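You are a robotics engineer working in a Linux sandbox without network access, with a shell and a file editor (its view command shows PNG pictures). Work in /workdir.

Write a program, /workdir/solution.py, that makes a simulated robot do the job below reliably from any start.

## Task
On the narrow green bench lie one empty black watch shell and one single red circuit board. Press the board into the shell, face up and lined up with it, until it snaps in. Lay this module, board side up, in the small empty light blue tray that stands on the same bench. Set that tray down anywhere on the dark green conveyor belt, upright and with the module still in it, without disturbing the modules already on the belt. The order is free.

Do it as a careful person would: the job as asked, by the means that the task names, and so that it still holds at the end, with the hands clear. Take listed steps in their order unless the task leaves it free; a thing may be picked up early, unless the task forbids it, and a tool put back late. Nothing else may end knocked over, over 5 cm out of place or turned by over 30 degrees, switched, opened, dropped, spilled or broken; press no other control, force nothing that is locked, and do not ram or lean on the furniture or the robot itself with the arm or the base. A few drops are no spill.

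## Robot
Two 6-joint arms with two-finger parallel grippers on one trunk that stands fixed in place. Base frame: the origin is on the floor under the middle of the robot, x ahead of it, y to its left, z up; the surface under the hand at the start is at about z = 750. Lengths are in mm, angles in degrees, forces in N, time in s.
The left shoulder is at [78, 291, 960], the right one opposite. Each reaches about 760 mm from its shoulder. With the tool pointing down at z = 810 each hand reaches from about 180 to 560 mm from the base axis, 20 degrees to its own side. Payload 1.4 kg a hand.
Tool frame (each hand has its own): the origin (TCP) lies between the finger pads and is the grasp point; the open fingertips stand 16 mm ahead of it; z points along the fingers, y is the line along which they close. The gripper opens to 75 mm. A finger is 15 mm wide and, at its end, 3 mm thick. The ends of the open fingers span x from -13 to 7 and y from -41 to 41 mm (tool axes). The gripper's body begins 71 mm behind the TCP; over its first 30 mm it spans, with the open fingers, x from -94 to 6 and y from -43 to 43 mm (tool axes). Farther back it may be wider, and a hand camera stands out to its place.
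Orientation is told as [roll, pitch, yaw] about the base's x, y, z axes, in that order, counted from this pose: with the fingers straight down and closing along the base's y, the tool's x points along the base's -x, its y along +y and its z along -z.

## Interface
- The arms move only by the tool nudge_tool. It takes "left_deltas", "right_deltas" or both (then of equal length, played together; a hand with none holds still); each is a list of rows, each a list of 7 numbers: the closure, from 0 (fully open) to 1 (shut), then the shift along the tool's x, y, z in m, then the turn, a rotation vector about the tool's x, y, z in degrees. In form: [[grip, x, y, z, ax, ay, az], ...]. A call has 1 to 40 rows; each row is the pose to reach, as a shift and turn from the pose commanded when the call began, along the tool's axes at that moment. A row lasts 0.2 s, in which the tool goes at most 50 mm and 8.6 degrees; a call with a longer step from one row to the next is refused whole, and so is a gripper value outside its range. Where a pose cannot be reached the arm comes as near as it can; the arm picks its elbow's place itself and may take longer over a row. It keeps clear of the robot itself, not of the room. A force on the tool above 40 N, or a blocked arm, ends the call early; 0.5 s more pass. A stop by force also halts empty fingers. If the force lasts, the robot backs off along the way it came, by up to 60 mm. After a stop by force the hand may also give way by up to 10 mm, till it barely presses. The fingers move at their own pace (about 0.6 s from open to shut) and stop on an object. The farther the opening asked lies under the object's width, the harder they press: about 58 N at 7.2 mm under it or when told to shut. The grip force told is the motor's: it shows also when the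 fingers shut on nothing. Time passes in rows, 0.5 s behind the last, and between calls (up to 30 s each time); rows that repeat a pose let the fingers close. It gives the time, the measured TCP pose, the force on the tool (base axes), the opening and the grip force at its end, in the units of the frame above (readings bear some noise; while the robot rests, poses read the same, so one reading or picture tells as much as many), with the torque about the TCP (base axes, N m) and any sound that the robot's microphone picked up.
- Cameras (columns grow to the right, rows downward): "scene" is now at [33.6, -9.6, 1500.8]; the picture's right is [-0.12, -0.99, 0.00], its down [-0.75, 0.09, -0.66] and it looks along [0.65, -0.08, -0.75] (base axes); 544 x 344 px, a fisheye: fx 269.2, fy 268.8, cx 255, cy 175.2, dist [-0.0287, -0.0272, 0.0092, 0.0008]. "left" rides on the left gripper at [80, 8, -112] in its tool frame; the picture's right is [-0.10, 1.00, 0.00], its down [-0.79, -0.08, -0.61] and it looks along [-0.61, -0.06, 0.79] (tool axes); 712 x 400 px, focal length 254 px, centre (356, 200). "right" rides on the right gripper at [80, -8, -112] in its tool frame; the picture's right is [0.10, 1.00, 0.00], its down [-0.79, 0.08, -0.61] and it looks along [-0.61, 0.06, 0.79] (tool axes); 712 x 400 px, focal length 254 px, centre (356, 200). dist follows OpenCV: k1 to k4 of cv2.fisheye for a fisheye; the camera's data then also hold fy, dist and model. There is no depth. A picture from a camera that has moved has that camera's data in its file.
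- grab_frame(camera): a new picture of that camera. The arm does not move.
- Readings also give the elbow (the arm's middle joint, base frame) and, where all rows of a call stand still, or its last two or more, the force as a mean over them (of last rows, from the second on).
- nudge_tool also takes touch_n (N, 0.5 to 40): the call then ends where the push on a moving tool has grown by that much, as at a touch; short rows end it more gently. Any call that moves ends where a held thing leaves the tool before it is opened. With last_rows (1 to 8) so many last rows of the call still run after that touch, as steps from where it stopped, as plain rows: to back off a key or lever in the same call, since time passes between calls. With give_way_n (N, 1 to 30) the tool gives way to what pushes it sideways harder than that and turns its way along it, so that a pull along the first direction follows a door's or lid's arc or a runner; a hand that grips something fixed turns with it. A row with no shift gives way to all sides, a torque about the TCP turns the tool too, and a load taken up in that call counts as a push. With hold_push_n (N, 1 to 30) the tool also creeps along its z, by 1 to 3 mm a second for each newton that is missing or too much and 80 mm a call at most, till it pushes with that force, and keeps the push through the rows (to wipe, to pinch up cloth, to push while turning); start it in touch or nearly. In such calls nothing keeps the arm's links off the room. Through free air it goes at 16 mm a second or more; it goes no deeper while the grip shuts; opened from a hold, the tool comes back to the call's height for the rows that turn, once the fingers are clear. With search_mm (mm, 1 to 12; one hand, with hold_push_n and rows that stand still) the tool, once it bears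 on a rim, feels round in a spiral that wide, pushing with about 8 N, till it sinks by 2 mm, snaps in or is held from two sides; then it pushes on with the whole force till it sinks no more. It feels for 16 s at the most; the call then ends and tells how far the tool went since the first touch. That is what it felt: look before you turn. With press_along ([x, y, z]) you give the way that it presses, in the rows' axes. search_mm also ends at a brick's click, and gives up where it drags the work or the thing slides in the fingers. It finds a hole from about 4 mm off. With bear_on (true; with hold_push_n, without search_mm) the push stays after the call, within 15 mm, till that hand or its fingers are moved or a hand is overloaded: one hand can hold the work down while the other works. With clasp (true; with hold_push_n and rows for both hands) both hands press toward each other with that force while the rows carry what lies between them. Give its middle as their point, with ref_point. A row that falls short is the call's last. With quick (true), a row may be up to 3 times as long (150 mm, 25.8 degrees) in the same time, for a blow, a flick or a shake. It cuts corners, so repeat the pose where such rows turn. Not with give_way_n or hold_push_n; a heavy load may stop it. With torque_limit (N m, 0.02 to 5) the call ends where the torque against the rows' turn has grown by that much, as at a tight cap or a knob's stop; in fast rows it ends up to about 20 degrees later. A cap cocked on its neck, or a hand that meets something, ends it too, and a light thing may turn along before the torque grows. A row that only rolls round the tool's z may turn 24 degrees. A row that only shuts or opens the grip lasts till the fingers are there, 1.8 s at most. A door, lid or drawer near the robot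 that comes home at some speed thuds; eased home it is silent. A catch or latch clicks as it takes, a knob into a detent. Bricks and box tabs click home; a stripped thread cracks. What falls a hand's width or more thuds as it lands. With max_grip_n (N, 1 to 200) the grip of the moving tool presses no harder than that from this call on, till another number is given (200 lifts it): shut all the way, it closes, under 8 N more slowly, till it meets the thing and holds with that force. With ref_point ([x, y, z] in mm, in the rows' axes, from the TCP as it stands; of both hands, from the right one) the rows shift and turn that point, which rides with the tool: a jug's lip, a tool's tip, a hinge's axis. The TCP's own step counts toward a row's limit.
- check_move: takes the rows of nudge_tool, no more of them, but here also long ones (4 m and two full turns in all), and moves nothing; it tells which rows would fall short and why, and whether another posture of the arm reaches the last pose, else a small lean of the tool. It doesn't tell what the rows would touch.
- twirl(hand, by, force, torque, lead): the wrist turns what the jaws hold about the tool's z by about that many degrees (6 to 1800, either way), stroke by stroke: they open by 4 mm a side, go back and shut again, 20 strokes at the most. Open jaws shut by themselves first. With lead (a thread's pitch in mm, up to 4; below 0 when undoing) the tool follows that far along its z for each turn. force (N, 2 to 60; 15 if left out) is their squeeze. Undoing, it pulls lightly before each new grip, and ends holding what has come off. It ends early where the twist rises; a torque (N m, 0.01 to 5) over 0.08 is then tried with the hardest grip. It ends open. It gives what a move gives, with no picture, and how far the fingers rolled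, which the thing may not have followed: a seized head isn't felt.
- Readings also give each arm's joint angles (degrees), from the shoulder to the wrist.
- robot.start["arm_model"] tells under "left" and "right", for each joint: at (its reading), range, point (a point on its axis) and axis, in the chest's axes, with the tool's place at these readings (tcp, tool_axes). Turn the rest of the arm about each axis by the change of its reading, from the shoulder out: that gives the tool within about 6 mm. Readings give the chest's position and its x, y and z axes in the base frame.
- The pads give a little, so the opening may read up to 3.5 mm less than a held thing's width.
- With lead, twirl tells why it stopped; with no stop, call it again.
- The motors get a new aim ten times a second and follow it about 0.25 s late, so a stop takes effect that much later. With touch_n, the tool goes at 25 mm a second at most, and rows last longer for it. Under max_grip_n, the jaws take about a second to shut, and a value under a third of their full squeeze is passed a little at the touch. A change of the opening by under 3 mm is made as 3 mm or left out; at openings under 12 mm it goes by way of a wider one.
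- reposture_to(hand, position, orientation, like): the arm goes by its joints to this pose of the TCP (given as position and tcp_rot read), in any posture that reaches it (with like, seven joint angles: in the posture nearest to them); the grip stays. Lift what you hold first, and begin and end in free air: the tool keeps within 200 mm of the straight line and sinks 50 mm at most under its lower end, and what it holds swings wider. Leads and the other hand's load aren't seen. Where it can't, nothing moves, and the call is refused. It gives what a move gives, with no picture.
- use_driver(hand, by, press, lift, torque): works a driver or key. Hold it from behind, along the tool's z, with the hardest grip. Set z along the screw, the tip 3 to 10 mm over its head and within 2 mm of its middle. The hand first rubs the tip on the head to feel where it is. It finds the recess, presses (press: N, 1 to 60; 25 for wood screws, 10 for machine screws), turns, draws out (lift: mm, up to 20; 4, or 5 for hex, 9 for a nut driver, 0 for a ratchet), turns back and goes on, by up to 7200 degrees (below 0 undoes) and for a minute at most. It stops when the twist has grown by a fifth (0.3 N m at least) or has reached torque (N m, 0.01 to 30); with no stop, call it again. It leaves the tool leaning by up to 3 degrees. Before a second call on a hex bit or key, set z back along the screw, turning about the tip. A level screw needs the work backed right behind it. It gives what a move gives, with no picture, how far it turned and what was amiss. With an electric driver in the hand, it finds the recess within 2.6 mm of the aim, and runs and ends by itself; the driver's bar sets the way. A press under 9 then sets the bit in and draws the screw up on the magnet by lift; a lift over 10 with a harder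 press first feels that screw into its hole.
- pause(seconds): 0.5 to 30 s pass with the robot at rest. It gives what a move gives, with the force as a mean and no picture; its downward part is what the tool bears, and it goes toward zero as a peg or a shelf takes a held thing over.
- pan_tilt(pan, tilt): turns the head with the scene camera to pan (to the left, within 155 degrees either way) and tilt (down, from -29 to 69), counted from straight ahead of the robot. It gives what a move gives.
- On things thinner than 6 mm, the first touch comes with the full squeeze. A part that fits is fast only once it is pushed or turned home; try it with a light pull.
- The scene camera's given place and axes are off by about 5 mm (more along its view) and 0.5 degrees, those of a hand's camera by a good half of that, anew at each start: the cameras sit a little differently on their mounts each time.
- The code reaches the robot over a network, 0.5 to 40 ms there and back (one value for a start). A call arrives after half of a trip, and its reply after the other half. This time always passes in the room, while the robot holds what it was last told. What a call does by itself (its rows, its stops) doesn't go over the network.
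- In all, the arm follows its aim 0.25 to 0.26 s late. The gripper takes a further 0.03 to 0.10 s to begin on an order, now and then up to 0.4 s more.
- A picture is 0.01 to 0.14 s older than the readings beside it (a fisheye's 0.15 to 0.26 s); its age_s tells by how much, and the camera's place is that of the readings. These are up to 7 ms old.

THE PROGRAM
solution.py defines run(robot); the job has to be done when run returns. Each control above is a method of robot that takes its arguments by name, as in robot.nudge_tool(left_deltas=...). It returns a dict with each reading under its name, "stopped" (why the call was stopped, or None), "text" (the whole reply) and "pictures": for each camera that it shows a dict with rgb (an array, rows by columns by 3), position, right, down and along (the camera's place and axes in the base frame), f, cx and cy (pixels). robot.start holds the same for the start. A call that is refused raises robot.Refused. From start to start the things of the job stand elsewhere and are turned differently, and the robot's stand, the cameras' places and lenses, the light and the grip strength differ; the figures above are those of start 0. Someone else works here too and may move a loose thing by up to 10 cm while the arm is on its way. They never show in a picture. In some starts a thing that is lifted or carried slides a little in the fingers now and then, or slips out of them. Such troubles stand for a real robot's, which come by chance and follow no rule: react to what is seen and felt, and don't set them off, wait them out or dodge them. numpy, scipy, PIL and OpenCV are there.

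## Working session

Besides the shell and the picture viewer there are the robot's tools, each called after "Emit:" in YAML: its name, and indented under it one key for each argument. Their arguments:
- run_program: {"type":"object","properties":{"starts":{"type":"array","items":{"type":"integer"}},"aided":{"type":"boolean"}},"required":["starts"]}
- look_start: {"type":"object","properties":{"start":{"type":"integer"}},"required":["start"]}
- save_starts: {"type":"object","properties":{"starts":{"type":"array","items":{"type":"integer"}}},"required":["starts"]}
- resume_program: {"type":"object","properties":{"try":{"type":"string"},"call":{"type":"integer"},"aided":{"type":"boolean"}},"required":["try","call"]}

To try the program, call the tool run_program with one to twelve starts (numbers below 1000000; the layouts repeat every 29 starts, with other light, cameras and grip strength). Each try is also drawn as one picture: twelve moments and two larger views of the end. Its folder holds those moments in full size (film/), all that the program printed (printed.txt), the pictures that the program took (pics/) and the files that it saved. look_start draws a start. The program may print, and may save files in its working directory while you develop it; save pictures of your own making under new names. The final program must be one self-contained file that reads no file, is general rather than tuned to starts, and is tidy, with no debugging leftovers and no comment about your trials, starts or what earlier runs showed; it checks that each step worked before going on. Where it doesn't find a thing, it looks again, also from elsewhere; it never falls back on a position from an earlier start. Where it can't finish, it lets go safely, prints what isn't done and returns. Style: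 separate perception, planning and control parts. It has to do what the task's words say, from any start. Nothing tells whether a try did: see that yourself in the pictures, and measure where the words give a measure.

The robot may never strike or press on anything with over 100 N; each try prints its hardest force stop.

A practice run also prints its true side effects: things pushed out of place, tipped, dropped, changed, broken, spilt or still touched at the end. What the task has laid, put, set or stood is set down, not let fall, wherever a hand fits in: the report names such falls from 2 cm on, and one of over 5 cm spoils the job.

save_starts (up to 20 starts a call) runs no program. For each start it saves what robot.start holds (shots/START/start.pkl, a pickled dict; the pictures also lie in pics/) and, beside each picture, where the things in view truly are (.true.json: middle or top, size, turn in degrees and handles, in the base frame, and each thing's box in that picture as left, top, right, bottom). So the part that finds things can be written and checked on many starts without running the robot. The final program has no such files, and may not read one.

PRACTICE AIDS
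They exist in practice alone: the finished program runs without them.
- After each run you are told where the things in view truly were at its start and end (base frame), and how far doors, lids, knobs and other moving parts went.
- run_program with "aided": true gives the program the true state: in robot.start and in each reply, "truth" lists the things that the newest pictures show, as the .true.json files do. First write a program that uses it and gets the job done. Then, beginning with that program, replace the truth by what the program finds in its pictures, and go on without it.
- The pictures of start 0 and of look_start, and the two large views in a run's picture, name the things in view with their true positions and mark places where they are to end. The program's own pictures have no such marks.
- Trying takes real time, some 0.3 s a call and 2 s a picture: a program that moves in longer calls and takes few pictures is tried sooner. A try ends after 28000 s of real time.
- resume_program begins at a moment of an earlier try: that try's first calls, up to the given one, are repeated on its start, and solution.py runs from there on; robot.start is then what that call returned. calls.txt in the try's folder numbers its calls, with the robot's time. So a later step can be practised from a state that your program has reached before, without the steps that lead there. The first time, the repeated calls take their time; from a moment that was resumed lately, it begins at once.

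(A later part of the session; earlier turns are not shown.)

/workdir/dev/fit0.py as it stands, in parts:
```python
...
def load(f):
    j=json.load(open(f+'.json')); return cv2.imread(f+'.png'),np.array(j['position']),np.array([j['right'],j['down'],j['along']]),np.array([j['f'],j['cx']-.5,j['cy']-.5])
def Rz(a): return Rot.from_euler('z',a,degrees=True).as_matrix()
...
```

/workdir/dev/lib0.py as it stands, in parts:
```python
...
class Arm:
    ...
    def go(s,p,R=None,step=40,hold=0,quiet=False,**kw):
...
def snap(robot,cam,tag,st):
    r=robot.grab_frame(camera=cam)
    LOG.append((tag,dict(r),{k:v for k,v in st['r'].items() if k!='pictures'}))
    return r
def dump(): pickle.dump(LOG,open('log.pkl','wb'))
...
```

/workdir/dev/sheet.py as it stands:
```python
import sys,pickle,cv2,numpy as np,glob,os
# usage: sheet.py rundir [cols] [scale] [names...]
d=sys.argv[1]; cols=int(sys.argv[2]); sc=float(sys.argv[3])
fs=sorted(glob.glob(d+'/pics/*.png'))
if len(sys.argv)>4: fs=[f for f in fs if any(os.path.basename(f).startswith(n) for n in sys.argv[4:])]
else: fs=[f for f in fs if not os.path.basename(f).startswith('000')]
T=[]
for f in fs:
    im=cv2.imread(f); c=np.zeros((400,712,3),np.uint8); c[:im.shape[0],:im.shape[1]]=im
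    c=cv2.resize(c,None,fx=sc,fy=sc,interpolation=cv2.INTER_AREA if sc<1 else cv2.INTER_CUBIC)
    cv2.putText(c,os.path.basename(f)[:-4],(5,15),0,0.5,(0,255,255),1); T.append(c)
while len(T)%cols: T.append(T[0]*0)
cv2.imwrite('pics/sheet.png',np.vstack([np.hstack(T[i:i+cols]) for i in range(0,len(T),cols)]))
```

View /workdir/pics/fit_s.png

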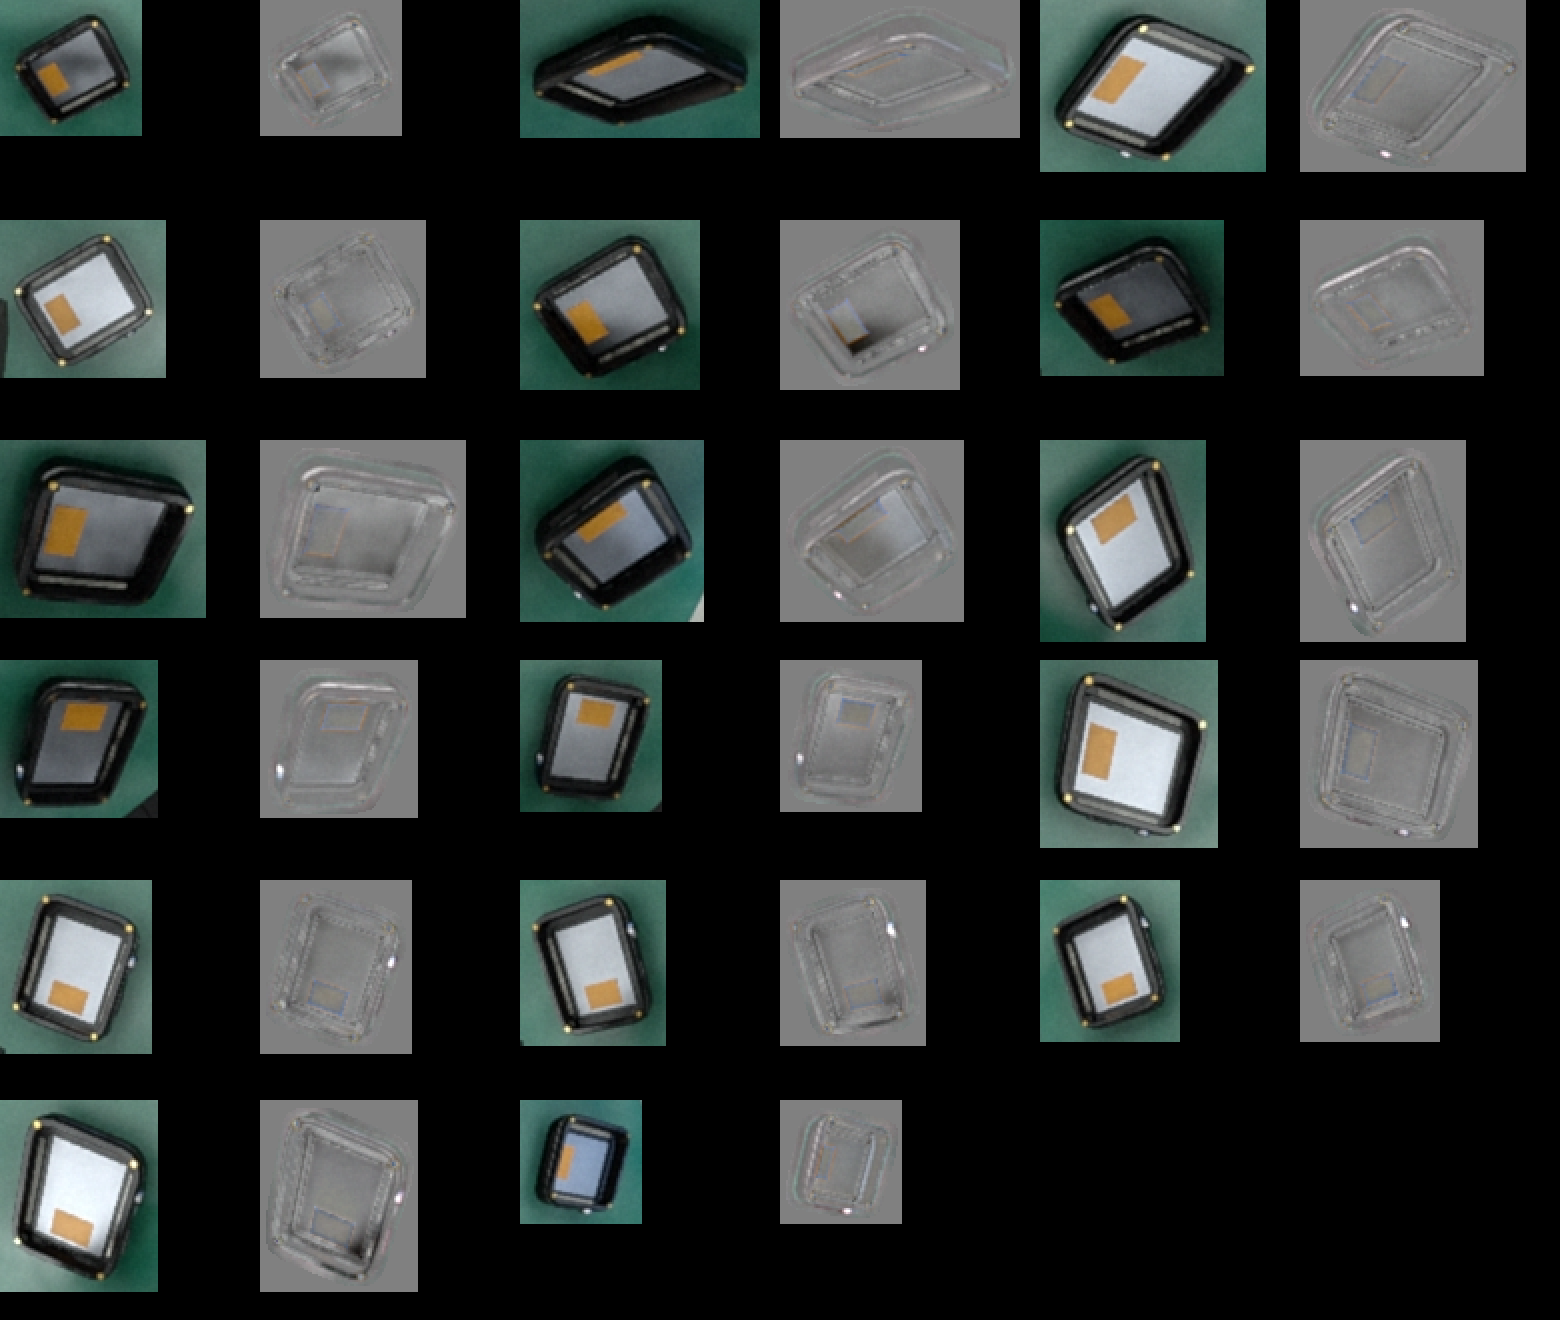

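```bash
cd /workdir; cat > dev/kin.py <<'E'
import numpy as np
from scipy.spatial.transform import Rotation as Rot
R0=np.diag([-1.,1.,-1.])
def rot_of(rpy): return Rot.from_euler('xyz',rpy,degrees=True).as_matrix()@R0
J=[0,1,3,4,5,6]
class Kin:
    def __init__(s,m,chest):
        s.at=np.array(m['at'])[J]; s.lim=np.array(m['range'])[J]; s.pt=np.array(m['point'])[J]+chest; s.ax=np.array(m['axis'])[J]
        s.ax/=np.linalg.norm(s.ax,axis=1)[:,None]; s.tcp=np.array(m['tcp'])+chest; s.R=Rot.from_matrix(np.array(m['tool_axes']).T).as_matrix()
    def fk(s,q,full=False):
        R=np.eye(3); t=np.zeros(3); P=[];A=[]
        for p,a,d in zip(s.pt,s.ax,np.radians(q-s.at)):
            P.append(R@p+t);A.append(R@a)
            r=Rot.from_rotvec(a*d).as_matrix(); t=t+R@(p-r@p); R=R@r
        if full: return R@s.tcp+t,R@s.R,np.array(P),np.array(A)
        return R@s.tcp+t,R@s.R
    def ik(s,p,R,q):
        q=np.array(q,float)
        for _ in range(40):
            p1,R1,P,A=s.fk(q,True); Jm=np.c_[np.cross(A,p1-P),A*200].T
            e=np.r_[p-p1,200*Rot.from_matrix(R@R1.T).as_rotvec()]
            if np.linalg.norm(e)<1e-3: break
            d=np.degrees(np.linalg.solve(Jm.T@Jm+25*np.eye(6),Jm.T@e)); d*=min(1,20/np.abs(d).max())
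            q=np.clip(q+d,s.lim[:,0],s.lim[:,1])
        return q,np.linalg.norm(e)
E
cat > dev/err1.py <<'E'
import sys; sys.path.insert(0,'dev')
from fit0 import *
from kin import *
import pickle,glob
from scipy.optimize import least_squares
np.set_printoptions(precision=2,suppress=True,linewidth=200)
st=pickle.load(open('shots/0/start.pkl','rb')); kin=Kin(st['arm_model']['right'],np.array(st['chest position']))
D=[]
for run in ('004_start0','005_start0'):
    L=pickle.load(open(f'runs/{run}/log.pkl','rb')); fs=[f[:-4] for f in sorted(glob.glob(f'runs/{run}/pics/*_right.png'))][1:]
    if run[2]=='4': continue
    rd={f:l[2] for f,l in zip(fs,L)}
    for k in 'bs':
        for v in pickle.load(open(f'dev/views_{k}.pkl','rb'))[0]:
            if v.f in rd and '077' not in v.f:
                s=rd[v.f]; _,c,Rc,K=load(v.f); p=np.array(s['right_position']);R=rot_of(s['right_tcp_rot']); qr=np.array(s['right_joint angles'])[J]
                q,e=kin.ik(p,R,qr)
                D.append(dict(k=k,f=v.f[-9:-6],q=q,qr=qr,p=p,R=R,c=R.T@(c-p),Rc=Rc@R,Ro=v.R,to=v.t))
                Rw=Rc.T@v.R
                print(k,v.f[-9:-6],q,q-qr,(Rc.T@v.t+c),Rot.from_matrix(Rw@Rz(-90 if k=='b' else -126)).as_rotvec(degrees=True))
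print(np.mean([d['c'] for d in D],0),np.std([d['c'] for d in D],0)); print(D[0]['Rc'])
pickle.dump(D,open('dev/D.pkl','wb'))
E
python3 dev/err1.py
```

```text
b 008 [28.   37.21 97.29 42.13 91.55 27.75] [-0.    0.01  0.09 -0.07  0.05 -0.05] [ 368.49 -136.93  751.97] [ 1.95  1.53 -1.65]
b 010 [ 37.2   19.1  131.99   0.84 109.47  32.16] [-0.    0.   -0.01  0.04  0.07  0.06] [ 369.68 -136.64  750.06] [ 2.57  0.61 -1.29]
b 012 [ 46.69  15.96 149.09 -23.03 123.16  34.68] [ 0.09 -0.04 -0.01  0.07  0.06  0.08] [ 366.04 -137.34  748.75] [ 5.83  2.92 -1.77]
b 014 [ 32.85  14.62 142.1  -14.81  82.44 -15.17] [ 0.05  0.02 -0.   -0.01  0.04 -0.07] [ 366.79 -138.69  748.2 ] [ 2.94  1.73 -1.24]
b 017 [ 30.42  17.98 130.78  11.09  66.96 -56.19] [ 0.02 -0.02 -0.02 -0.01 -0.04 -0.09] [ 364.76 -141.95  748.44] [ 2.62  1.73 -1.52]
b 019 [ 44.46  31.61 106.87  37.74  92.72 -45.7 ] [-0.04  0.01  0.07 -0.06 -0.08 -0.  ] [ 363.96 -142.42  750.87] [ 1.59  1.4  -1.59]
b 021 [ 47.65  24.83 120.81  31.87  93.09 -81.79] [ 0.05  0.03  0.01 -0.13 -0.01  0.01] [ 365.68 -145.02  750.56] [ 1.55  5.11 -1.5 ]
b 024 [ 57.75  34.01 115.82  35.71 116.95 -70.19] [ 0.05  0.01  0.12 -0.09 -0.05  0.01] [ 366.32 -145.9   751.82] [ 1.78  0.78 -1.41]
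b 026 [37.03 38.63 95.71 42.91 92.83 -8.47] [ 0.03 -0.07  0.01  0.01  0.03  0.03] [ 366.11 -140.01  752.  ] [ 1.78  0.85 -1.97]
b 029 [ 21.38  30.06 109.77  36.67  91.72  65.87] [-0.02 -0.04  0.07 -0.03  0.02  0.07] [ 372.38 -138.95  751.69] [ 2.03  0.93 -1.82]
b 031 [ 19.45  21.99 122.71  31.72  91.67  98.76] [-0.05 -0.01  0.01  0.02 -0.03 -0.04] [ 373.93 -141.22  750.87] [ 2.32  1.17 -1.82]
b 033 [ 10.79  24.56 125.39  25.14  71.1   90.83] [ 0.09 -0.04  0.09 -0.06  0.1   0.13] [ 373.05 -140.8   750.59] [ 2.09  2.03 -1.68]
b 036 [ 32.75  23.86 118.34  29.36 111.6   77.25] [ 0.05  0.06 -0.06  0.06 -0.    0.05] [ 372.58 -139.12  751.07] [ 2.17  0.96 -1.34]
s 003 [ 45.99  24.13 109.49  45.52  89.73  46.09] [-0.01  0.03  0.09 -0.08  0.03 -0.01] [259.02 -42.82 743.99] [ 1.35  2.18 -0.7 ]
s 014 [ 32.85  14.62 142.1  -14.81  82.44 -15.17] [ 0.05  0.02 -0.   -0.01  0.04 -0.07] [255.16 -34.28 747.53] [ 0.67  1.94 -1.09]
s 026 [37.03 38.63 95.71 42.91 92.83 -8.47] [ 0.03 -0.07  0.01  0.01  0.03  0.03] [254.08 -37.67 746.59] [ 0.41  1.22 -1.43]
s 039 [39.43 55.53 78.3  69.94 71.48 35.45] [ 0.03  0.03 -0.   -0.06 -0.02  0.05] [254.44 -43.74 748.5 ] [ 0.31  1.42 -0.9 ]
s 042 [ 47.1   32.36 107.41  38.05  92.77  47.06] [ 0.    0.06 -0.09  0.05 -0.03 -0.04] [258.97 -42.61 746.79] [ 0.47  2.16 -0.9 ]
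s 044 [ 54.32  24.18 121.08  23.33 106.05  52.49] [ 0.02 -0.02 -0.02  0.03 -0.05 -0.01] [262.17 -42.8  746.36] [ 0.52  1.03 -0.99]
s 048 [ 42.31  27.31 120.21  13.88  71.08   1.22] [ 0.01  0.01 -0.09  0.08 -0.02 -0.08] [254.91 -40.66 748.26] [-0.15  1.94 -1.24]
s 051 [ 39.56  34.01 109.13  33.71  52.66 -42.68] [-0.04  0.01  0.03  0.01  0.06  0.02] [250.53 -42.9  750.63] [-0.42  1.79 -1.05]
s 053 [ 49.92  53.38  73.2   69.13  71.08 -42.89] [ 0.02 -0.02 -0.    0.03 -0.02  0.01] [247.37 -46.69 752.16] [-0.8   1.33 -1.04]
s 055 [ 52.69  42.4   90.24  63.53  70.74 -79.46] [-0.01 -0.    0.04 -0.07 -0.06  0.04] [246.84 -49.81 750.08] [-0.27  1.49 -1.31]
s 057 [ 61.12  45.85  85.86  67.05  88.79 -72.67] [ 0.02 -0.05  0.06 -0.05 -0.01  0.03] [249.74 -52.75 749.66] [-0.58  0.96 -1.02]
s 060 [42.76 62.99 61.09 74.13 70.47 -5.74] [ 0.06 -0.01 -0.01  0.03  0.07  0.06] [250.4  -43.98 751.67] [-0.71  1.83 -1.39]
s 062 [30.66 52.53 86.36 64.31 71.68 71.22] [-0.04  0.03 -0.04  0.01 -0.02 -0.08] [257.79 -47.   747.06] [-1.24  0.85 -1.19]
s 064 [ 29.51  42.47 100.98  58.14  73.17 106.12] [ 0.01 -0.03  0.08 -0.06 -0.03  0.02] [256.89 -49.24 745.61] [-1.04  1.06 -1.17]
s 067 [ 23.04  41.57 110.5   47.19  58.14 102.76] [-0.06 -0.03  0.1  -0.11  0.04  0.06] [255.86 -45.95 745.75] [-0.9   1.84 -0.97]
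s 069 [39.58 45.2  91.02 60.23 90.6  82.66] [-0.02  0.    0.02  0.03  0.   -0.04] [257.24 -47.54 746.46] [-0.89  0.67 -0.93]
[  79.78   -8.   -111.87] [0.4  0.45 0.25]
[[ 0.1   1.    0.  ]
 [-0.79  0.08 -0.61]
 [-0.61  0.06  0.79]]
```

```bash
cd /workdir; cat > dev/err2.py <<'E'
import sys; sys.path.insert(0,'dev')
from fit0 import *
from kin import *
import pickle,glob
from scipy.optimize import least_squares
np.set_printoptions(precision=2,suppress=True,linewidth=200)
st=pickle.load(open('shots/0/start.pkl','rb')); kin=Kin(st['arm_model']['right'],np.array(st['chest position']))
D=[d for d in pickle.load(open('dev/D.pkl','rb')) if d['f']!='012']
C0=np.array([80,-8,-112.])
def grav(q):
    p,R,P,A=kin.fk(q,True)
    ms=[(1.2,(P[1]+P[2])/2),(1.0,(P[2]+P[3])/2),(.4,P[4]),(.9,p-R[:,2]*120)]
    return np.array([sum(np.cross(c-P[j],[0,0,-9.81e-3*m])@A[j] for i,(m,c) in enumerate(ms) if i>=[0,0,1,2,3,3][j]) for j in range(6)])
for d in D: d['g']=grav(d['q'])
def res(x,mode,show=False):
    out=[]
    for d in D:
        dq=x[:6]+(x[24:30]*d['g'] if mode>0 else 0)+(x[30:36]*np.radians(d['q']-kin.at) if mode>1 else 0)
        p,R=kin.fk(d['q']+dq); c=p+R@(C0+x[6:9]); Rc=d['Rc']@Rot.from_rotvec(x[9:12],degrees=True).as_matrix()@R.T
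        if d['k']=='b': X=x[12:15]+[369,-140,753]; Ro=Rot.from_rotvec([x[15],x[16],0],degrees=True).as_matrix()@Rz(90+x[17]); sc=1+x[22]/100
        else: X=np.array([258+x[18],-46+x[19],750+x[20]]); Ro=Rz(126+x[21]); sc=1+x[23]/100
        e=Rc.T@d['to']*sc+c-X; a=Rot.from_matrix(Rc.T@d['Ro']@Ro.T).as_rotvec(degrees=True)
        if show: print(d['k'],d['f'],e,a)
        out+=[*e/.5,*a/[.6,.6,.2]]
    return np.r_[out,x[:6]/2,x[6:9]/3,x[9:12]/.3,x[18:22]/.3,x[24:30]/2,x[30:36]/2]
for mode in (0,1,2):
    r=least_squares(res,np.zeros(36),args=(mode,),loss='soft_l1'); x=r.x
    print(mode,r.cost,'dq',x[:6],'cam',x[6:12],'board',x[12:18],'shell',x[18:22],'scale',x[22:24],'flex',x[24:30],'gain',x[30:])
    if mode==1: res(x,mode,True)
E
python3 dev/err2.py
```

```text
0 82.45362747827845 dq [ 0.06 -0.12  1.   -2.05  0.15 -1.25] cam [ 0.13 -2.61 -1.33 -0.08 -0.17 -0.02] board [ 2.36 -0.7  -4.22  2.32  0.27 -0.37] shell [-0.07 -0.13 -0.03  0.09] scale [ 0.61 -3.98] flex [0. 0. 0. 0. 0. 0.] gain [0. 0. 0. 0. 0. 0.]
1 65.53097317279071 dq [-0.01 -1.03  0.16 -1.4   0.1  -1.18] cam [ 0.58 -2.58  0.44 -0.1  -0.34 -0.02] board [ 2.   -1.2  -4.11  2.23  0.56 -0.51] shell [-0.06 -0.07  0.01 -0.  ] scale [ 0.65 -3.91] flex [0.   0.09 0.15 0.83 0.83 0.06] gain [0. 0. 0. 0. 0. 0.]
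b 008 [-0.1   0.46 -0.5 ] [-0.17  0.27  0.01]
b 010 [-0.41  0.16  0.64] [-0.02 -0.3   0.04]
b 014 [-0.19 -0.51 -0.13] [0.25 0.17 0.05]
b 017 [-0.34 -0.1  -0.33] [ 0.4  -0.21 -0.08]
b 019 [-0.23  0.28 -0.35] [-0.22  0.06  0.06]
b 021 [-0.01  1.06  0.18] [-0.06  3.74  0.26]
b 024 [0.32 0.32 0.3 ] [ 0.19 -0.11  0.12]
b 026 [ 0.47 -0.44  0.04] [-0.21 -0.43 -0.33]
b 029 [ 0.38 -0.54  0.06] [-0.11 -0.34 -0.18]
b 031 [ 0.43 -0.61  0.24] [ 0.24 -0.17 -0.16]
b 033 [-0.17  0.3  -0.36] [-0.16  0.21 -0.04]
b 036 [ 0.01 -0.19  0.21] [0.   0.13 0.17]
s 003 [-0.4   0.49 -0.48] [1.82 1.46 0.47]
s 014 [-0.11  0.27 -0.62] [ 0.2   0.92 -0.33]
s 026 [ 1.29  0.11 -0.34] [ 0.65  0.48 -0.3 ]
s 039 [-1.21  0.85  0.28] [1.48 0.39 0.31]
s 042 [-0.28  0.95  0.66] [0.87 1.52 0.24]
s 044 [0.77 0.18 0.16] [0.68 0.61 0.01]
s 048 [ 0.35 -0.62  0.3 ] [ 0.03  0.71 -0.2 ]
s 051 [ 0.74 -0.67 -0.12] [ 0.28  0.16 -0.05]
s 053 [-0.49 -0.11  0.46] [0.36 0.35 0.17]
s 055 [-1.09  0.28 -0.61] [ 1.08  0.51 -0.18]
s 057 [ 0.36 -0.41  0.47] [0.67 0.5  0.14]
s 060 [ 0.07 -0.49 -0.1 ] [ 0.31  0.81 -0.14]
s 062 [ 1.24 -1.43 -0.14] [-0.21 -0.31 -0.06]
s 064 [ 0.16 -0.72 -0.13] [-0.01 -0.14 -0.11]
s 067 [-0.42  0.46  0.94] [-0.03  0.21  0.02]
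s 069 [-1.14 -0.08 -0.33] [-0.04  0.02  0.19]
2 59.44038832919338 dq [ 0.3   0.4  -0.88 -2.29  0.09 -1.15] cam [-1.39 -2.39  0.9  -0.1  -0.09 -0.02] board [ 0.67  0.58 -3.88  2.18  0.67 -0.22] shell [ 0.02 -0.01  0.03  0.12] scale [-0.79 -5.13] flex [-0.   -0.08  0.53 -0.22  0.16  0.28] gain [-0.91  0.35 -0.39 -0.94 -0.5   0.13]
```

```bash
cd /workdir; cat dev/lib0.py dev/kin.py > solution.py; cat >> solution.py <<'E'
np.set_printoptions(precision=2,suppress=True,linewidth=200)
def run(robot):
    st={'r':robot.start}
    A=Arm(robot,'right',st); L=Arm(robot,'left',st)
    kin=Kin(robot.start['arm_model']['right'],np.array(robot.start['chest position']))
    A.go([360,-120,860],rot_of([0,0,0]))
    q0,_=kin.ik(A.cp,A.cR,kin.at)
    amp=np.array([.4,.4,.5,2.5,.7,.7])
    for k in [1,2,3,4,4,3,2,1,0,-1,-2,-3,-4,-4,-3,-2,-1,0,1,2,3,3.1,3.2,3.3,3.4,3.5,0,-3.5,0]:
        q=q0+amp*k
        A.go(*kin.fk(q),quiet=True)
        qm,_=kin.ik(A.p,A.R,q)
        print(k,'meas',qm-q0,'cmd-meas',q-qm,st['r']['right_force'],st['r']['right_ft_torque'])
    A.go([400,-100,900],rot_of([0,0,0]))
    L.go([400,100,915],rot_of([0,0,-90]))
    L.go([400,60,915],rot_of([0,-25,-90])); snap(robot,'left','side',st)
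    A.grip=.7;A.go([400,-100,900],rot_of([0,0,0]),hold=3); snap(robot,'left','side',st);snap(robot,'right','side',st)
    A.go([400,-100,900],rot_of([0,0,90]),hold=3); snap(robot,'left','side',st)
    A.grip=0;A.go([400,-100,900],rot_of([0,0,90]),hold=3); snap(robot,'left','side',st)
    dump()
E
```

```text
(no output)
```

Emit:
run_program:
  starts: [12]
  aided: true

```text
start 12: the program ran to its end; ended at 35 s after 41 calls; force stops 0; side effects: none; picture: runs/006_start12/film.png
truly, at the start (base frame, mm): wet-glued watch module middle [349.0, -36.0, 755.0], turned -165.0 degrees; small light blue tray top [300.0, 101.0, 754.0], turned -80.0 degrees; small light blue tray middle [300.0, 101.0, 774.0], turned -80.0 degrees; green conveyor belt middle [666.0, 0.0, 711.0], turned 90.0 degrees; wet-glued red circuit board middle [362.0, -127.0, 754.0], turned 90.0 degrees; red circuit board middle [274.0, -386.0, 792.0], turned 118.0 degrees; red circuit board middle [243.0, -378.0, 779.0], turned 26.0 degrees; red circuit board middle [235.0, -389.0, 786.0], turned 68.0 degrees; red circuit board middle [332.0, -396.0, 782.0], turned 158.0 degrees; red circuit board middle [310.0, -397.0, 786.0], turned 84.0 degrees; red circuit board middle [349.0, -413.0, 801.0], turned 38.0 degrees; red circuit board middle [229.0, -404.0, 794.0], turned -158.0 degrees; fitted red circuit board middle [551.0, -208.0, 758.0], turned 125.0 degrees; red circuit board middle [255.0, -420.0, 789.0], turned 23.0 degrees; red circuit board middle [337.0, -418.0, 785.0], turned -24.0 degrees; red circuit board middle [252.0, -412.0, 783.0], turned -45.0 degrees
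truly, at the end (base frame, mm): wet-glued watch module middle [349.0, -36.0, 755.0], turned -165.0 degrees; small light blue tray top [300.0, 101.0, 754.0], turned -80.0 degrees; small light blue tray middle [300.0, 101.0, 774.0], turned -80.0 degrees; green conveyor belt middle [666.0, 0.0, 711.0], turned 90.0 degrees; wet-glued red circuit board middle [362.0, -127.0, 754.0], turned 90.0 degrees; fitted red circuit board middle [551.0, -208.0, 758.0], turned 125.0 degrees; black watch module middle [553.0, -223.0, 751.0], turned 125.0 degrees; red circuit board middle [332.0, -396.0, 782.0], turned 158.0 degrees; red circuit board middle [349.0, -413.0, 801.0], turned 38.0 degrees; red circuit board middle [434.0, -430.0, 787.0], turned -33.0 degrees; red circuit board middle [432.0, -445.0, 797.0], turned 32.0 degrees; red circuit board middle [354.0, -440.0, 802.0], turned -41.0 degrees; red circuit board middle [399.0, -449.0, 789.0], turned -169.0 degrees; red circuit board middle [229.0, -404.0, 794.0], turned -158.0 degrees; red circuit board middle [391.0, -442.0, 787.0], turned -116.0 degrees; red circuit board middle [308.0, -444.0, 789.0], turned -180.0 degrees
 [0.55 0.24 0.93 4.87 1.24 1.15] cmd-meas [0.25 0.56 0.07 0.13 0.16 0.25] [-3.3, -2.6, -0.5] [0.06, -0.01, 0.02]
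3 meas [1.06 0.64 1.17 7.41 1.89 1.82] cmd-meas [0.14 0.56 0.33 0.09 0.21 0.28] [-1.4, -1.2, 1.7] [0.07, 0.02, 0.02]
3.1 meas [1.03 0.64 1.72 7.39 1.82 1.76] cmd-meas [ 0.21  0.6  -0.17  0.36  0.35  0.41] [-0.5, -0.6, 0.9] [0.07, 0.04, -0.01]
3.2 meas [1.03 0.94 1.63 8.03 1.9  1.8 ] cmd-meas [ 0.25  0.34 -0.03 -0.03  0.34  0.44] [2.7, 1.1, 0.4] [0.0, 0.03, 0.03]
3.3 meas [1.01 1.03 1.68 8.27 1.91 1.86] cmd-meas [ 0.31  0.29 -0.03 -0.02  0.4   0.45] [-1.9, -2.6, 0.8] [0.05, 0.0, 0.0]
3.4 meas [1.05 0.93 1.8  8.24 1.9  1.9 ] cmd-meas [ 0.31  0.43 -0.1   0.26  0.48  0.48] [-3.1, -3.8, 0.7] [0.03, -0.08, 0.02]
3.5 meas [1.28 0.95 1.82 8.55 2.22 2.22] cmd-meas [ 0.12  0.45 -0.07  0.2   0.23  0.23] [-0.8, -1.4, 0.6] [0.01, 0.02, 0.03]
0 meas [0.18 0.63 0.3  0.27 0.15 0.07] cmd-meas [-0.18 -0.63 -0.3  -0.27 -0.15 -0.07] [-3.6, -0.9, -1.6] [-0.02, -0.05, -0.07]
-3.5 meas [-1.1  -0.75 -1.29 -8.25 -2.03 -2.08] cmd-meas [-0.3  -0.65 -0.46 -0.5  -0.42 -0.37] [4.7, 2.8, -1.1] [-0.05, 0.1, -0.08]
0 meas [-0.07 -0.66  0.21 -0.58 -0.25 -0.08] cmd-meas [ 0.07  0.66 -0.21  0.58  0.25  0.08] [-3.4, -2.2, 0.8] [0.09, -0.05, 0.06]
go right [ 400. -100.  900.] [0. 0. 0.] -> [381.9, -108.5, 884.3] [0.2, 0.5, -0.1] F [0.1, 0.3, -0.7] gap 74.9 0.1 stopped in row 2 (right hand): the arm was blocked; the commanded pose is now the measured one t 23.3
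    ['the right forearm leant on something, up to 22 N', 'stops so far: 1', 'stopped in row 2 (right hand): the arm was blocked; the commanded pose is now the measured one']
go left [400. 100. 915.] [  0.   0. -90.] -> [393.4, 104.0, 922.6] [-0.4, 0.2, -89.5] F [-6.0, 5.0, -0.3] gap 74.9 0.1 None t 26.2
    ['the left forearm leant on something, up to 8 N', 'stops so far: 1']
go left [400.  60. 915.] [  0. -25. -90.] -> [389.7, 57.3, 907.2] [-2.1, -23.7, -90.2] F [5.8, -6.5, 0.2] gap 74.9 0.0 None t 27.6
    ['the left forearm leant on something, up to 9 N', 'stops so far: 1']
go right [ 400. -100.  900.] [0. 0. 0.] -> [381.9, -109.2, 883.8] [0.2, 0.5, -0.2] F [2.4, 1.3, 0.7] gap 22.4 0.0 None t 29.3
    ['stops so far: 1']
go right [ 400. -100.  900.] [ 0.  0. 90.] -> [381.5, -109.7, 880.6] [0.8, 0.1, 89.7] F [3.5, 2.1, -0.3] gap 22.4 0.0 None t 32.8
    ['stops so far: 1']
go right [ 400. -100.  900.] [ 0.  0. 90.] -> [381.8, -109.6, 880.7] [0.7, 0.1, 89.8] F [3.2, 1.5, -0.7] gap 74.9 0.1 None t 34.6
    ['stops so far: 1']
```

```bash
cd /workdir; R=$(ls -d runs/*start12 | tail -1); cat $R/printed.txt | cut -c1-170; python3 dev/sheet.py $R 2 1
```

```text
go right [ 360. -120.  860.] [0. 0. 0.] -> [355.4, -119.3, 862.0] [0.3, 0.1, -0.2] F [-6.7, -3.5, 0.2] gap 74.9 0.1 None t 1.1
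1 meas [ 0.51 -0.13  0.77  2.27  0.36  0.58] cmd-meas [-0.11  0.53 -0.27  0.23  0.34  0.12] [2.0, 1.3, 0.7] [0.0, 0.01, 0.05]
2 meas [0.63 0.23 0.82 4.62 0.98 1.14] cmd-meas [0.17 0.57 0.18 0.38 0.42 0.26] [-1.6, -2.8, 0.5] [0.09, -0.02, 0.09]
3 meas [1.01 0.51 1.58 6.95 1.79 1.68] cmd-meas [ 0.19  0.69 -0.08  0.55  0.31  0.42] [-0.5, -0.7, 1.5] [0.06, -0.02, 0.0]
4 meas [1.4  1.13 1.91 9.73 2.5  2.34] cmd-meas [0.2  0.47 0.09 0.27 0.3  0.46] [-5.1, -4.5, 0.8] [0.12, -0.02, 0.04]
4 meas [1.38 1.28 1.97 9.89 2.51 2.39] cmd-meas [0.22 0.32 0.03 0.11 0.29 0.41] [-2.3, -2.1, 1.0] [0.06, -0.02, 0.04]
3 meas [1.15 1.28 1.86 7.78 2.12 2.22] cmd-meas [ 0.05 -0.08 -0.36 -0.28 -0.02 -0.12] [1.0, 0.6, -1.2] [-0.03, 0.01, 0.02]
2 meas [0.97 1.31 1.   5.41 1.53 1.41] cmd-meas [-0.17 -0.51 -0.   -0.41 -0.13 -0.01] [-2.8, -0.8, -1.3] [-0.03, -0.03, -0.04]
1 meas [0.52 1.22 0.87 2.69 1.04 0.86] cmd-meas [-0.12 -0.82 -0.37 -0.19 -0.34 -0.16] [2.2, 0.8, -2.0] [-0.06, 0.03, -0.02]
0 meas [0.23 0.61 0.3  0.17 0.33 0.13] cmd-meas [-0.23 -0.61 -0.3  -0.17 -0.33 -0.13] [4.0, 3.1, -0.8] [-0.1, 0.07, -0.01]
-1 meas [-0.39  0.31 -0.17 -2.16 -0.65 -0.5 ] cmd-meas [-0.01 -0.71 -0.33 -0.34 -0.05 -0.2 ] [1.2, 2.0, -2.4] [-0.07, 0.02, -0.04]
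-2 meas [-0.65 -0.13 -0.49 -4.7  -1.04 -1.22] cmd-meas [-0.15 -0.67 -0.51 -0.3  -0.36 -0.18] [2.9, 2.1, -2.0] [-0.07, 0.03, -0.04]
-3 meas [-1.08 -0.6  -1.28 -6.99 -1.82 -1.99] cmd-meas [-0.12 -0.6  -0.22 -0.51 -0.28 -0.11] [-2.4, -0.9, -1.8] [-0.05, -0.02, -0.04]
    ['the right forearm leant on something, up to 5 N']
-4 meas [-1.1  -0.9  -1.17 -8.02 -2.43 -2.55] cmd-meas [-0.5  -0.7  -0.83 -1.98 -0.37 -0.25] [0.5, 2.1, -1.2] [-0.11, 0.26, -0.04]
-4 meas [-1.1  -0.9  -1.15 -8.04 -2.43 -2.55] cmd-meas [-0.5  -0.7  -0.85 -1.96 -0.37 -0.25] [-0.2, 0.6, -1.0] [-0.15, 0.21, -0.02]
-3 meas [-1.06 -0.79 -1.27 -7.59 -2.15 -2.3 ] cmd-meas [-0.14 -0.41 -0.23  0.09  0.05  0.2 ] [2.1, 1.2, -0.3] [0.02, 0.02, -0.01]
-2 meas [-0.9  -0.83 -1.23 -5.08 -1.61 -1.53] cmd-meas [0.1  0.03 0.23 0.08 0.21 0.13] [3.7, 1.1, -0.2] [0.04, 0.02, 0.08]
-1 meas [-0.74 -0.77 -0.66 -2.78 -1.03 -1.09] cmd-meas [0.34 0.37 0.16 0.28 0.33 0.39] [1.3, -0.1, 0.6] [0.02, -0.04, 0.04]
0 meas [-0.17 -0.78 -0.03 -0.35 -0.07 -0.08] cmd-meas [0.17 0.78 0.03 0.35 0.07 0.08] [1.2, 0.2, 1.9] [0.05, 0.0, 0.02]
1 meas [ 0.23 -0.41  0.54  2.08  0.52  0.42] cmd-meas [ 0.17  0.81 -0.04  0.42  0.18  0.28] [-1.9, -1.1, 2.3] [0.02, -0.05, -0.02]
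2 meas [0.55 0.24 0.93 4.87 1.24 1.15] cmd-meas [0.25 0.56 0.07 0.13 0.16 0.25] [-3.3, -2.6, -0.5] [0.06, -0.01, 0.02]
3 meas [1.06 0.64 1.17 7.41 1.89 1.82] cmd-meas [0.14 0.56 0.33 0.09 0.21 0.28] [-1.4, -1.2, 1.7] [0.07, 0.02, 0.02]
3.1 meas [1.03 0.64 1.72 7.39 1.82 1.76] cmd-meas [ 0.21  0.6  -0.17  0.36  0.35  0.41] [-0.5, -0.6, 0.9] [0.07, 0.04, -0.01]
3.2 meas [1.03 0.94 1.63 8.03 1.9  1.8 ] cmd-meas [ 0.25  0.34 -0.03 -0.03  0.34  0.44] [2.7, 1.1, 0.4] [0.0, 0.03, 0.03]
3.3 meas [1.01 1.03 1.68 8.27 1.91 1.86] cmd-meas [ 0.31  0.29 -0.03 -0.02  0.4   0.45] [-1.9, -2.6, 0.8] [0.05, 0.0, 0.0]
3.4 meas [1.05 0.93 1.8  8.24 1.9  1.9 ] cmd-meas [ 0.31  0.43 -0.1   0.26  0.48  0.48] [-3.1, -3.8, 0.7] [0.03, -0.08, 0.02]
3.5 meas [1.28 0.95 1.82 8.55 2.22 2.22] cmd-meas [ 0.12  0.45 -0.07  0.2   0.23  0.23] [-0.8, -1.4, 0.6] [0.01, 0.02, 0.03]
0 meas [0.18 0.63 0.3  0.27 0.15 0.07] cmd-meas [-0.18 -0.63 -0.3  -0.27 -0.15 -0.07] [-3.6, -0.9, -1.6] [-0.02, -0.05, -0.07]
-3.5 meas [-1.1  -0.75 -1.29 -8.25 -2.03 -2.08] cmd-meas [-0.3  -0.65 -0.46 -0.5  -0.42 -0.37] [4.7, 2.8, -1.1] [-0.05, 0.1, -0.08]
0 meas [-0.07 -0.66  0.21 -0.58 -0.25 -0.08] cmd-meas [ 0.07  0.66 -0.21  0.58  0.25  0.08] [-3.4, -2.2, 0.8] [0.09, -0.05, 0.06]
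go right [ 400. -100.  900.] [0. 0. 0.] -> [381.9, -108.5, 884.3] [0.2, 0.5, -0.1] F [0.1, 0.3, -0.7] gap 74.9 0.1 stopped in row 2 (right hand): the arm was blocked; the
    ['the right forearm leant on something, up to 22 N', 'stops so far: 1', 'stopped in row 2 (right hand): the arm was blocked; the commanded pose is now the measured on
go left [400. 100. 915.] [  0.   0. -90.] -> [393.4, 104.0, 922.6] [-0.4, 0.2, -89.5] F [-6.0, 5.0, -0.3] gap 74.9 0.1 None t 26.2
    ['the left forearm leant on something, up to 8 N', 'stops so far: 1']
go left [400.  60. 915.] [  0. -25. -90.] -> [389.7, 57.3, 907.2] [-2.1, -23.7, -90.2] F [5.8, -6.5, 0.2] gap 74.9 0.0 None t 27.6
    ['the left forearm leant on something, up to 9 N', 'stops so far: 1']
go right [ 400. -100.  900.] [0. 0. 0.] -> [381.9, -109.2, 883.8] [0.2, 0.5, -0.2] F [2.4, 1.3, 0.7] gap 22.4 0.0 None t 29.3
    ['stops so far: 1']
go right [ 400. -100.  900.] [ 0.  0. 90.] -> [381.5, -109.7, 880.6] [0.8, 0.1, 89.7] F [3.5, 2.1, -0.3] gap 22.4 0.0 None t 32.8
    ['stops so far: 1']
go right [ 400. -100.  900.] [ 0.  0. 90.] -> [381.8, -109.6, 880.7] [0.7, 0.1, 89.8] F [3.2, 1.5, -0.7] gap 74.9 0.1 None t 34.6
    ['stops so far: 1']
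```

View /workdir/pics/sheet.png

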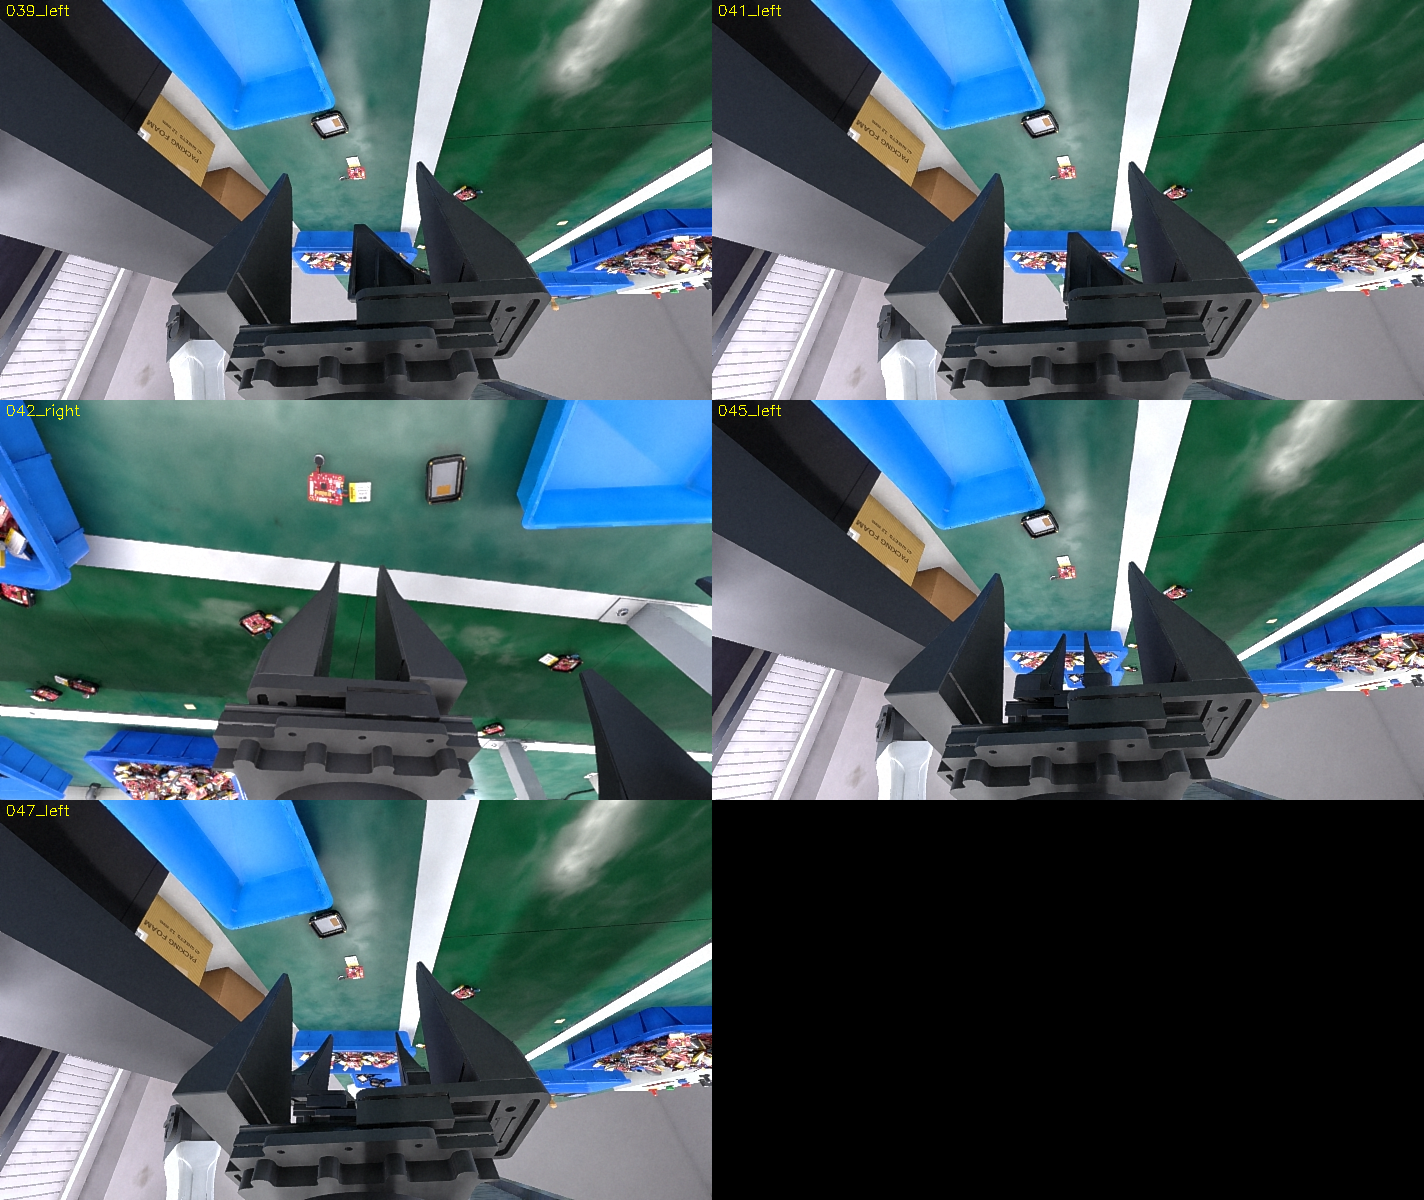

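```bash
cd /workdir
python3 - <<'E'
import cv2,numpy as np,pickle
a=cv2.imread('runs/004_start0/pics/027_scene.png'); b=cv2.imread('shots/2/pics/000_scene.png')
c=cv2.imread('runs/005_start0/pics/012_right.png'); d=cv2.imread('runs/005_start0/pics/014_right.png')
f=lambda x:cv2.resize(x,(979,619),interpolation=cv2.INTER_CUBIC)
g=lambda x:cv2.resize(x,(979,550),interpolation=cv2.INTER_CUBIC)
cv2.imwrite('pics/crop.png',np.vstack([np.hstack([f(a),f(b)]),np.hstack([g(c),g(d)])]))
for s in range(0,32,4):
    P=pickle.load(open(f'shots/{s}/start.pkl','rb'))['pictures']; print([(P[c]['f'],P[c]['cx'],P[c]['cy']) for c in P],P['scene']['position'],P['scene']['dist'])
E
```

```text
[(269.2, 255.0, 175.2), (253.6, 356.0, 200.0), (253.6, 356.0, 200.0)] [  33.6   -9.6 1500.8] [-0.0287 -0.0272  0.0092  0.0008]
[(269.2, 255.0, 175.2), (253.6, 356.0, 200.0), (253.6, 356.0, 200.0)] [  25.6   34.4 1499.7] [-0.0287 -0.0272  0.0092  0.0008]
[(269.2, 255.0, 175.2), (253.6, 356.0, 200.0), (253.6, 356.0, 200.0)] [  22.7   41.2 1500.7] [-0.0287 -0.0272  0.0092  0.0008]
[(269.2, 255.0, 175.2), (253.6, 356.0, 200.0), (253.6, 356.0, 200.0)] [  29.5    4.9 1494.6] [-0.0287 -0.0272  0.0092  0.0008]
[(269.2, 255.0, 175.2), (253.6, 356.0, 200.0), (253.6, 356.0, 200.0)] [  38.   -13.  1508.5] [-0.0287 -0.0272  0.0092  0.0008]
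[(269.2, 255.0, 175.2), (253.6, 356.0, 200.0), (253.6, 356.0, 200.0)] [  37.    21.8 1510.2] [-0.0287 -0.0272  0.0092  0.0008]
[(269.2, 255.0, 175.2), (253.6, 356.0, 200.0), (253.6, 356.0, 200.0)] [  26.1   25.6 1495.7] [-0.0287 -0.0272  0.0092  0.0008]
[(269.2, 255.0, 175.2), (253.6, 356.0, 200.0), (253.6, 356.0, 200.0)] [ 3.9600e+01 -1.2000e+00  1.5097e+03] [-0.0287 -0.0272  0.0092  0.0008]
```

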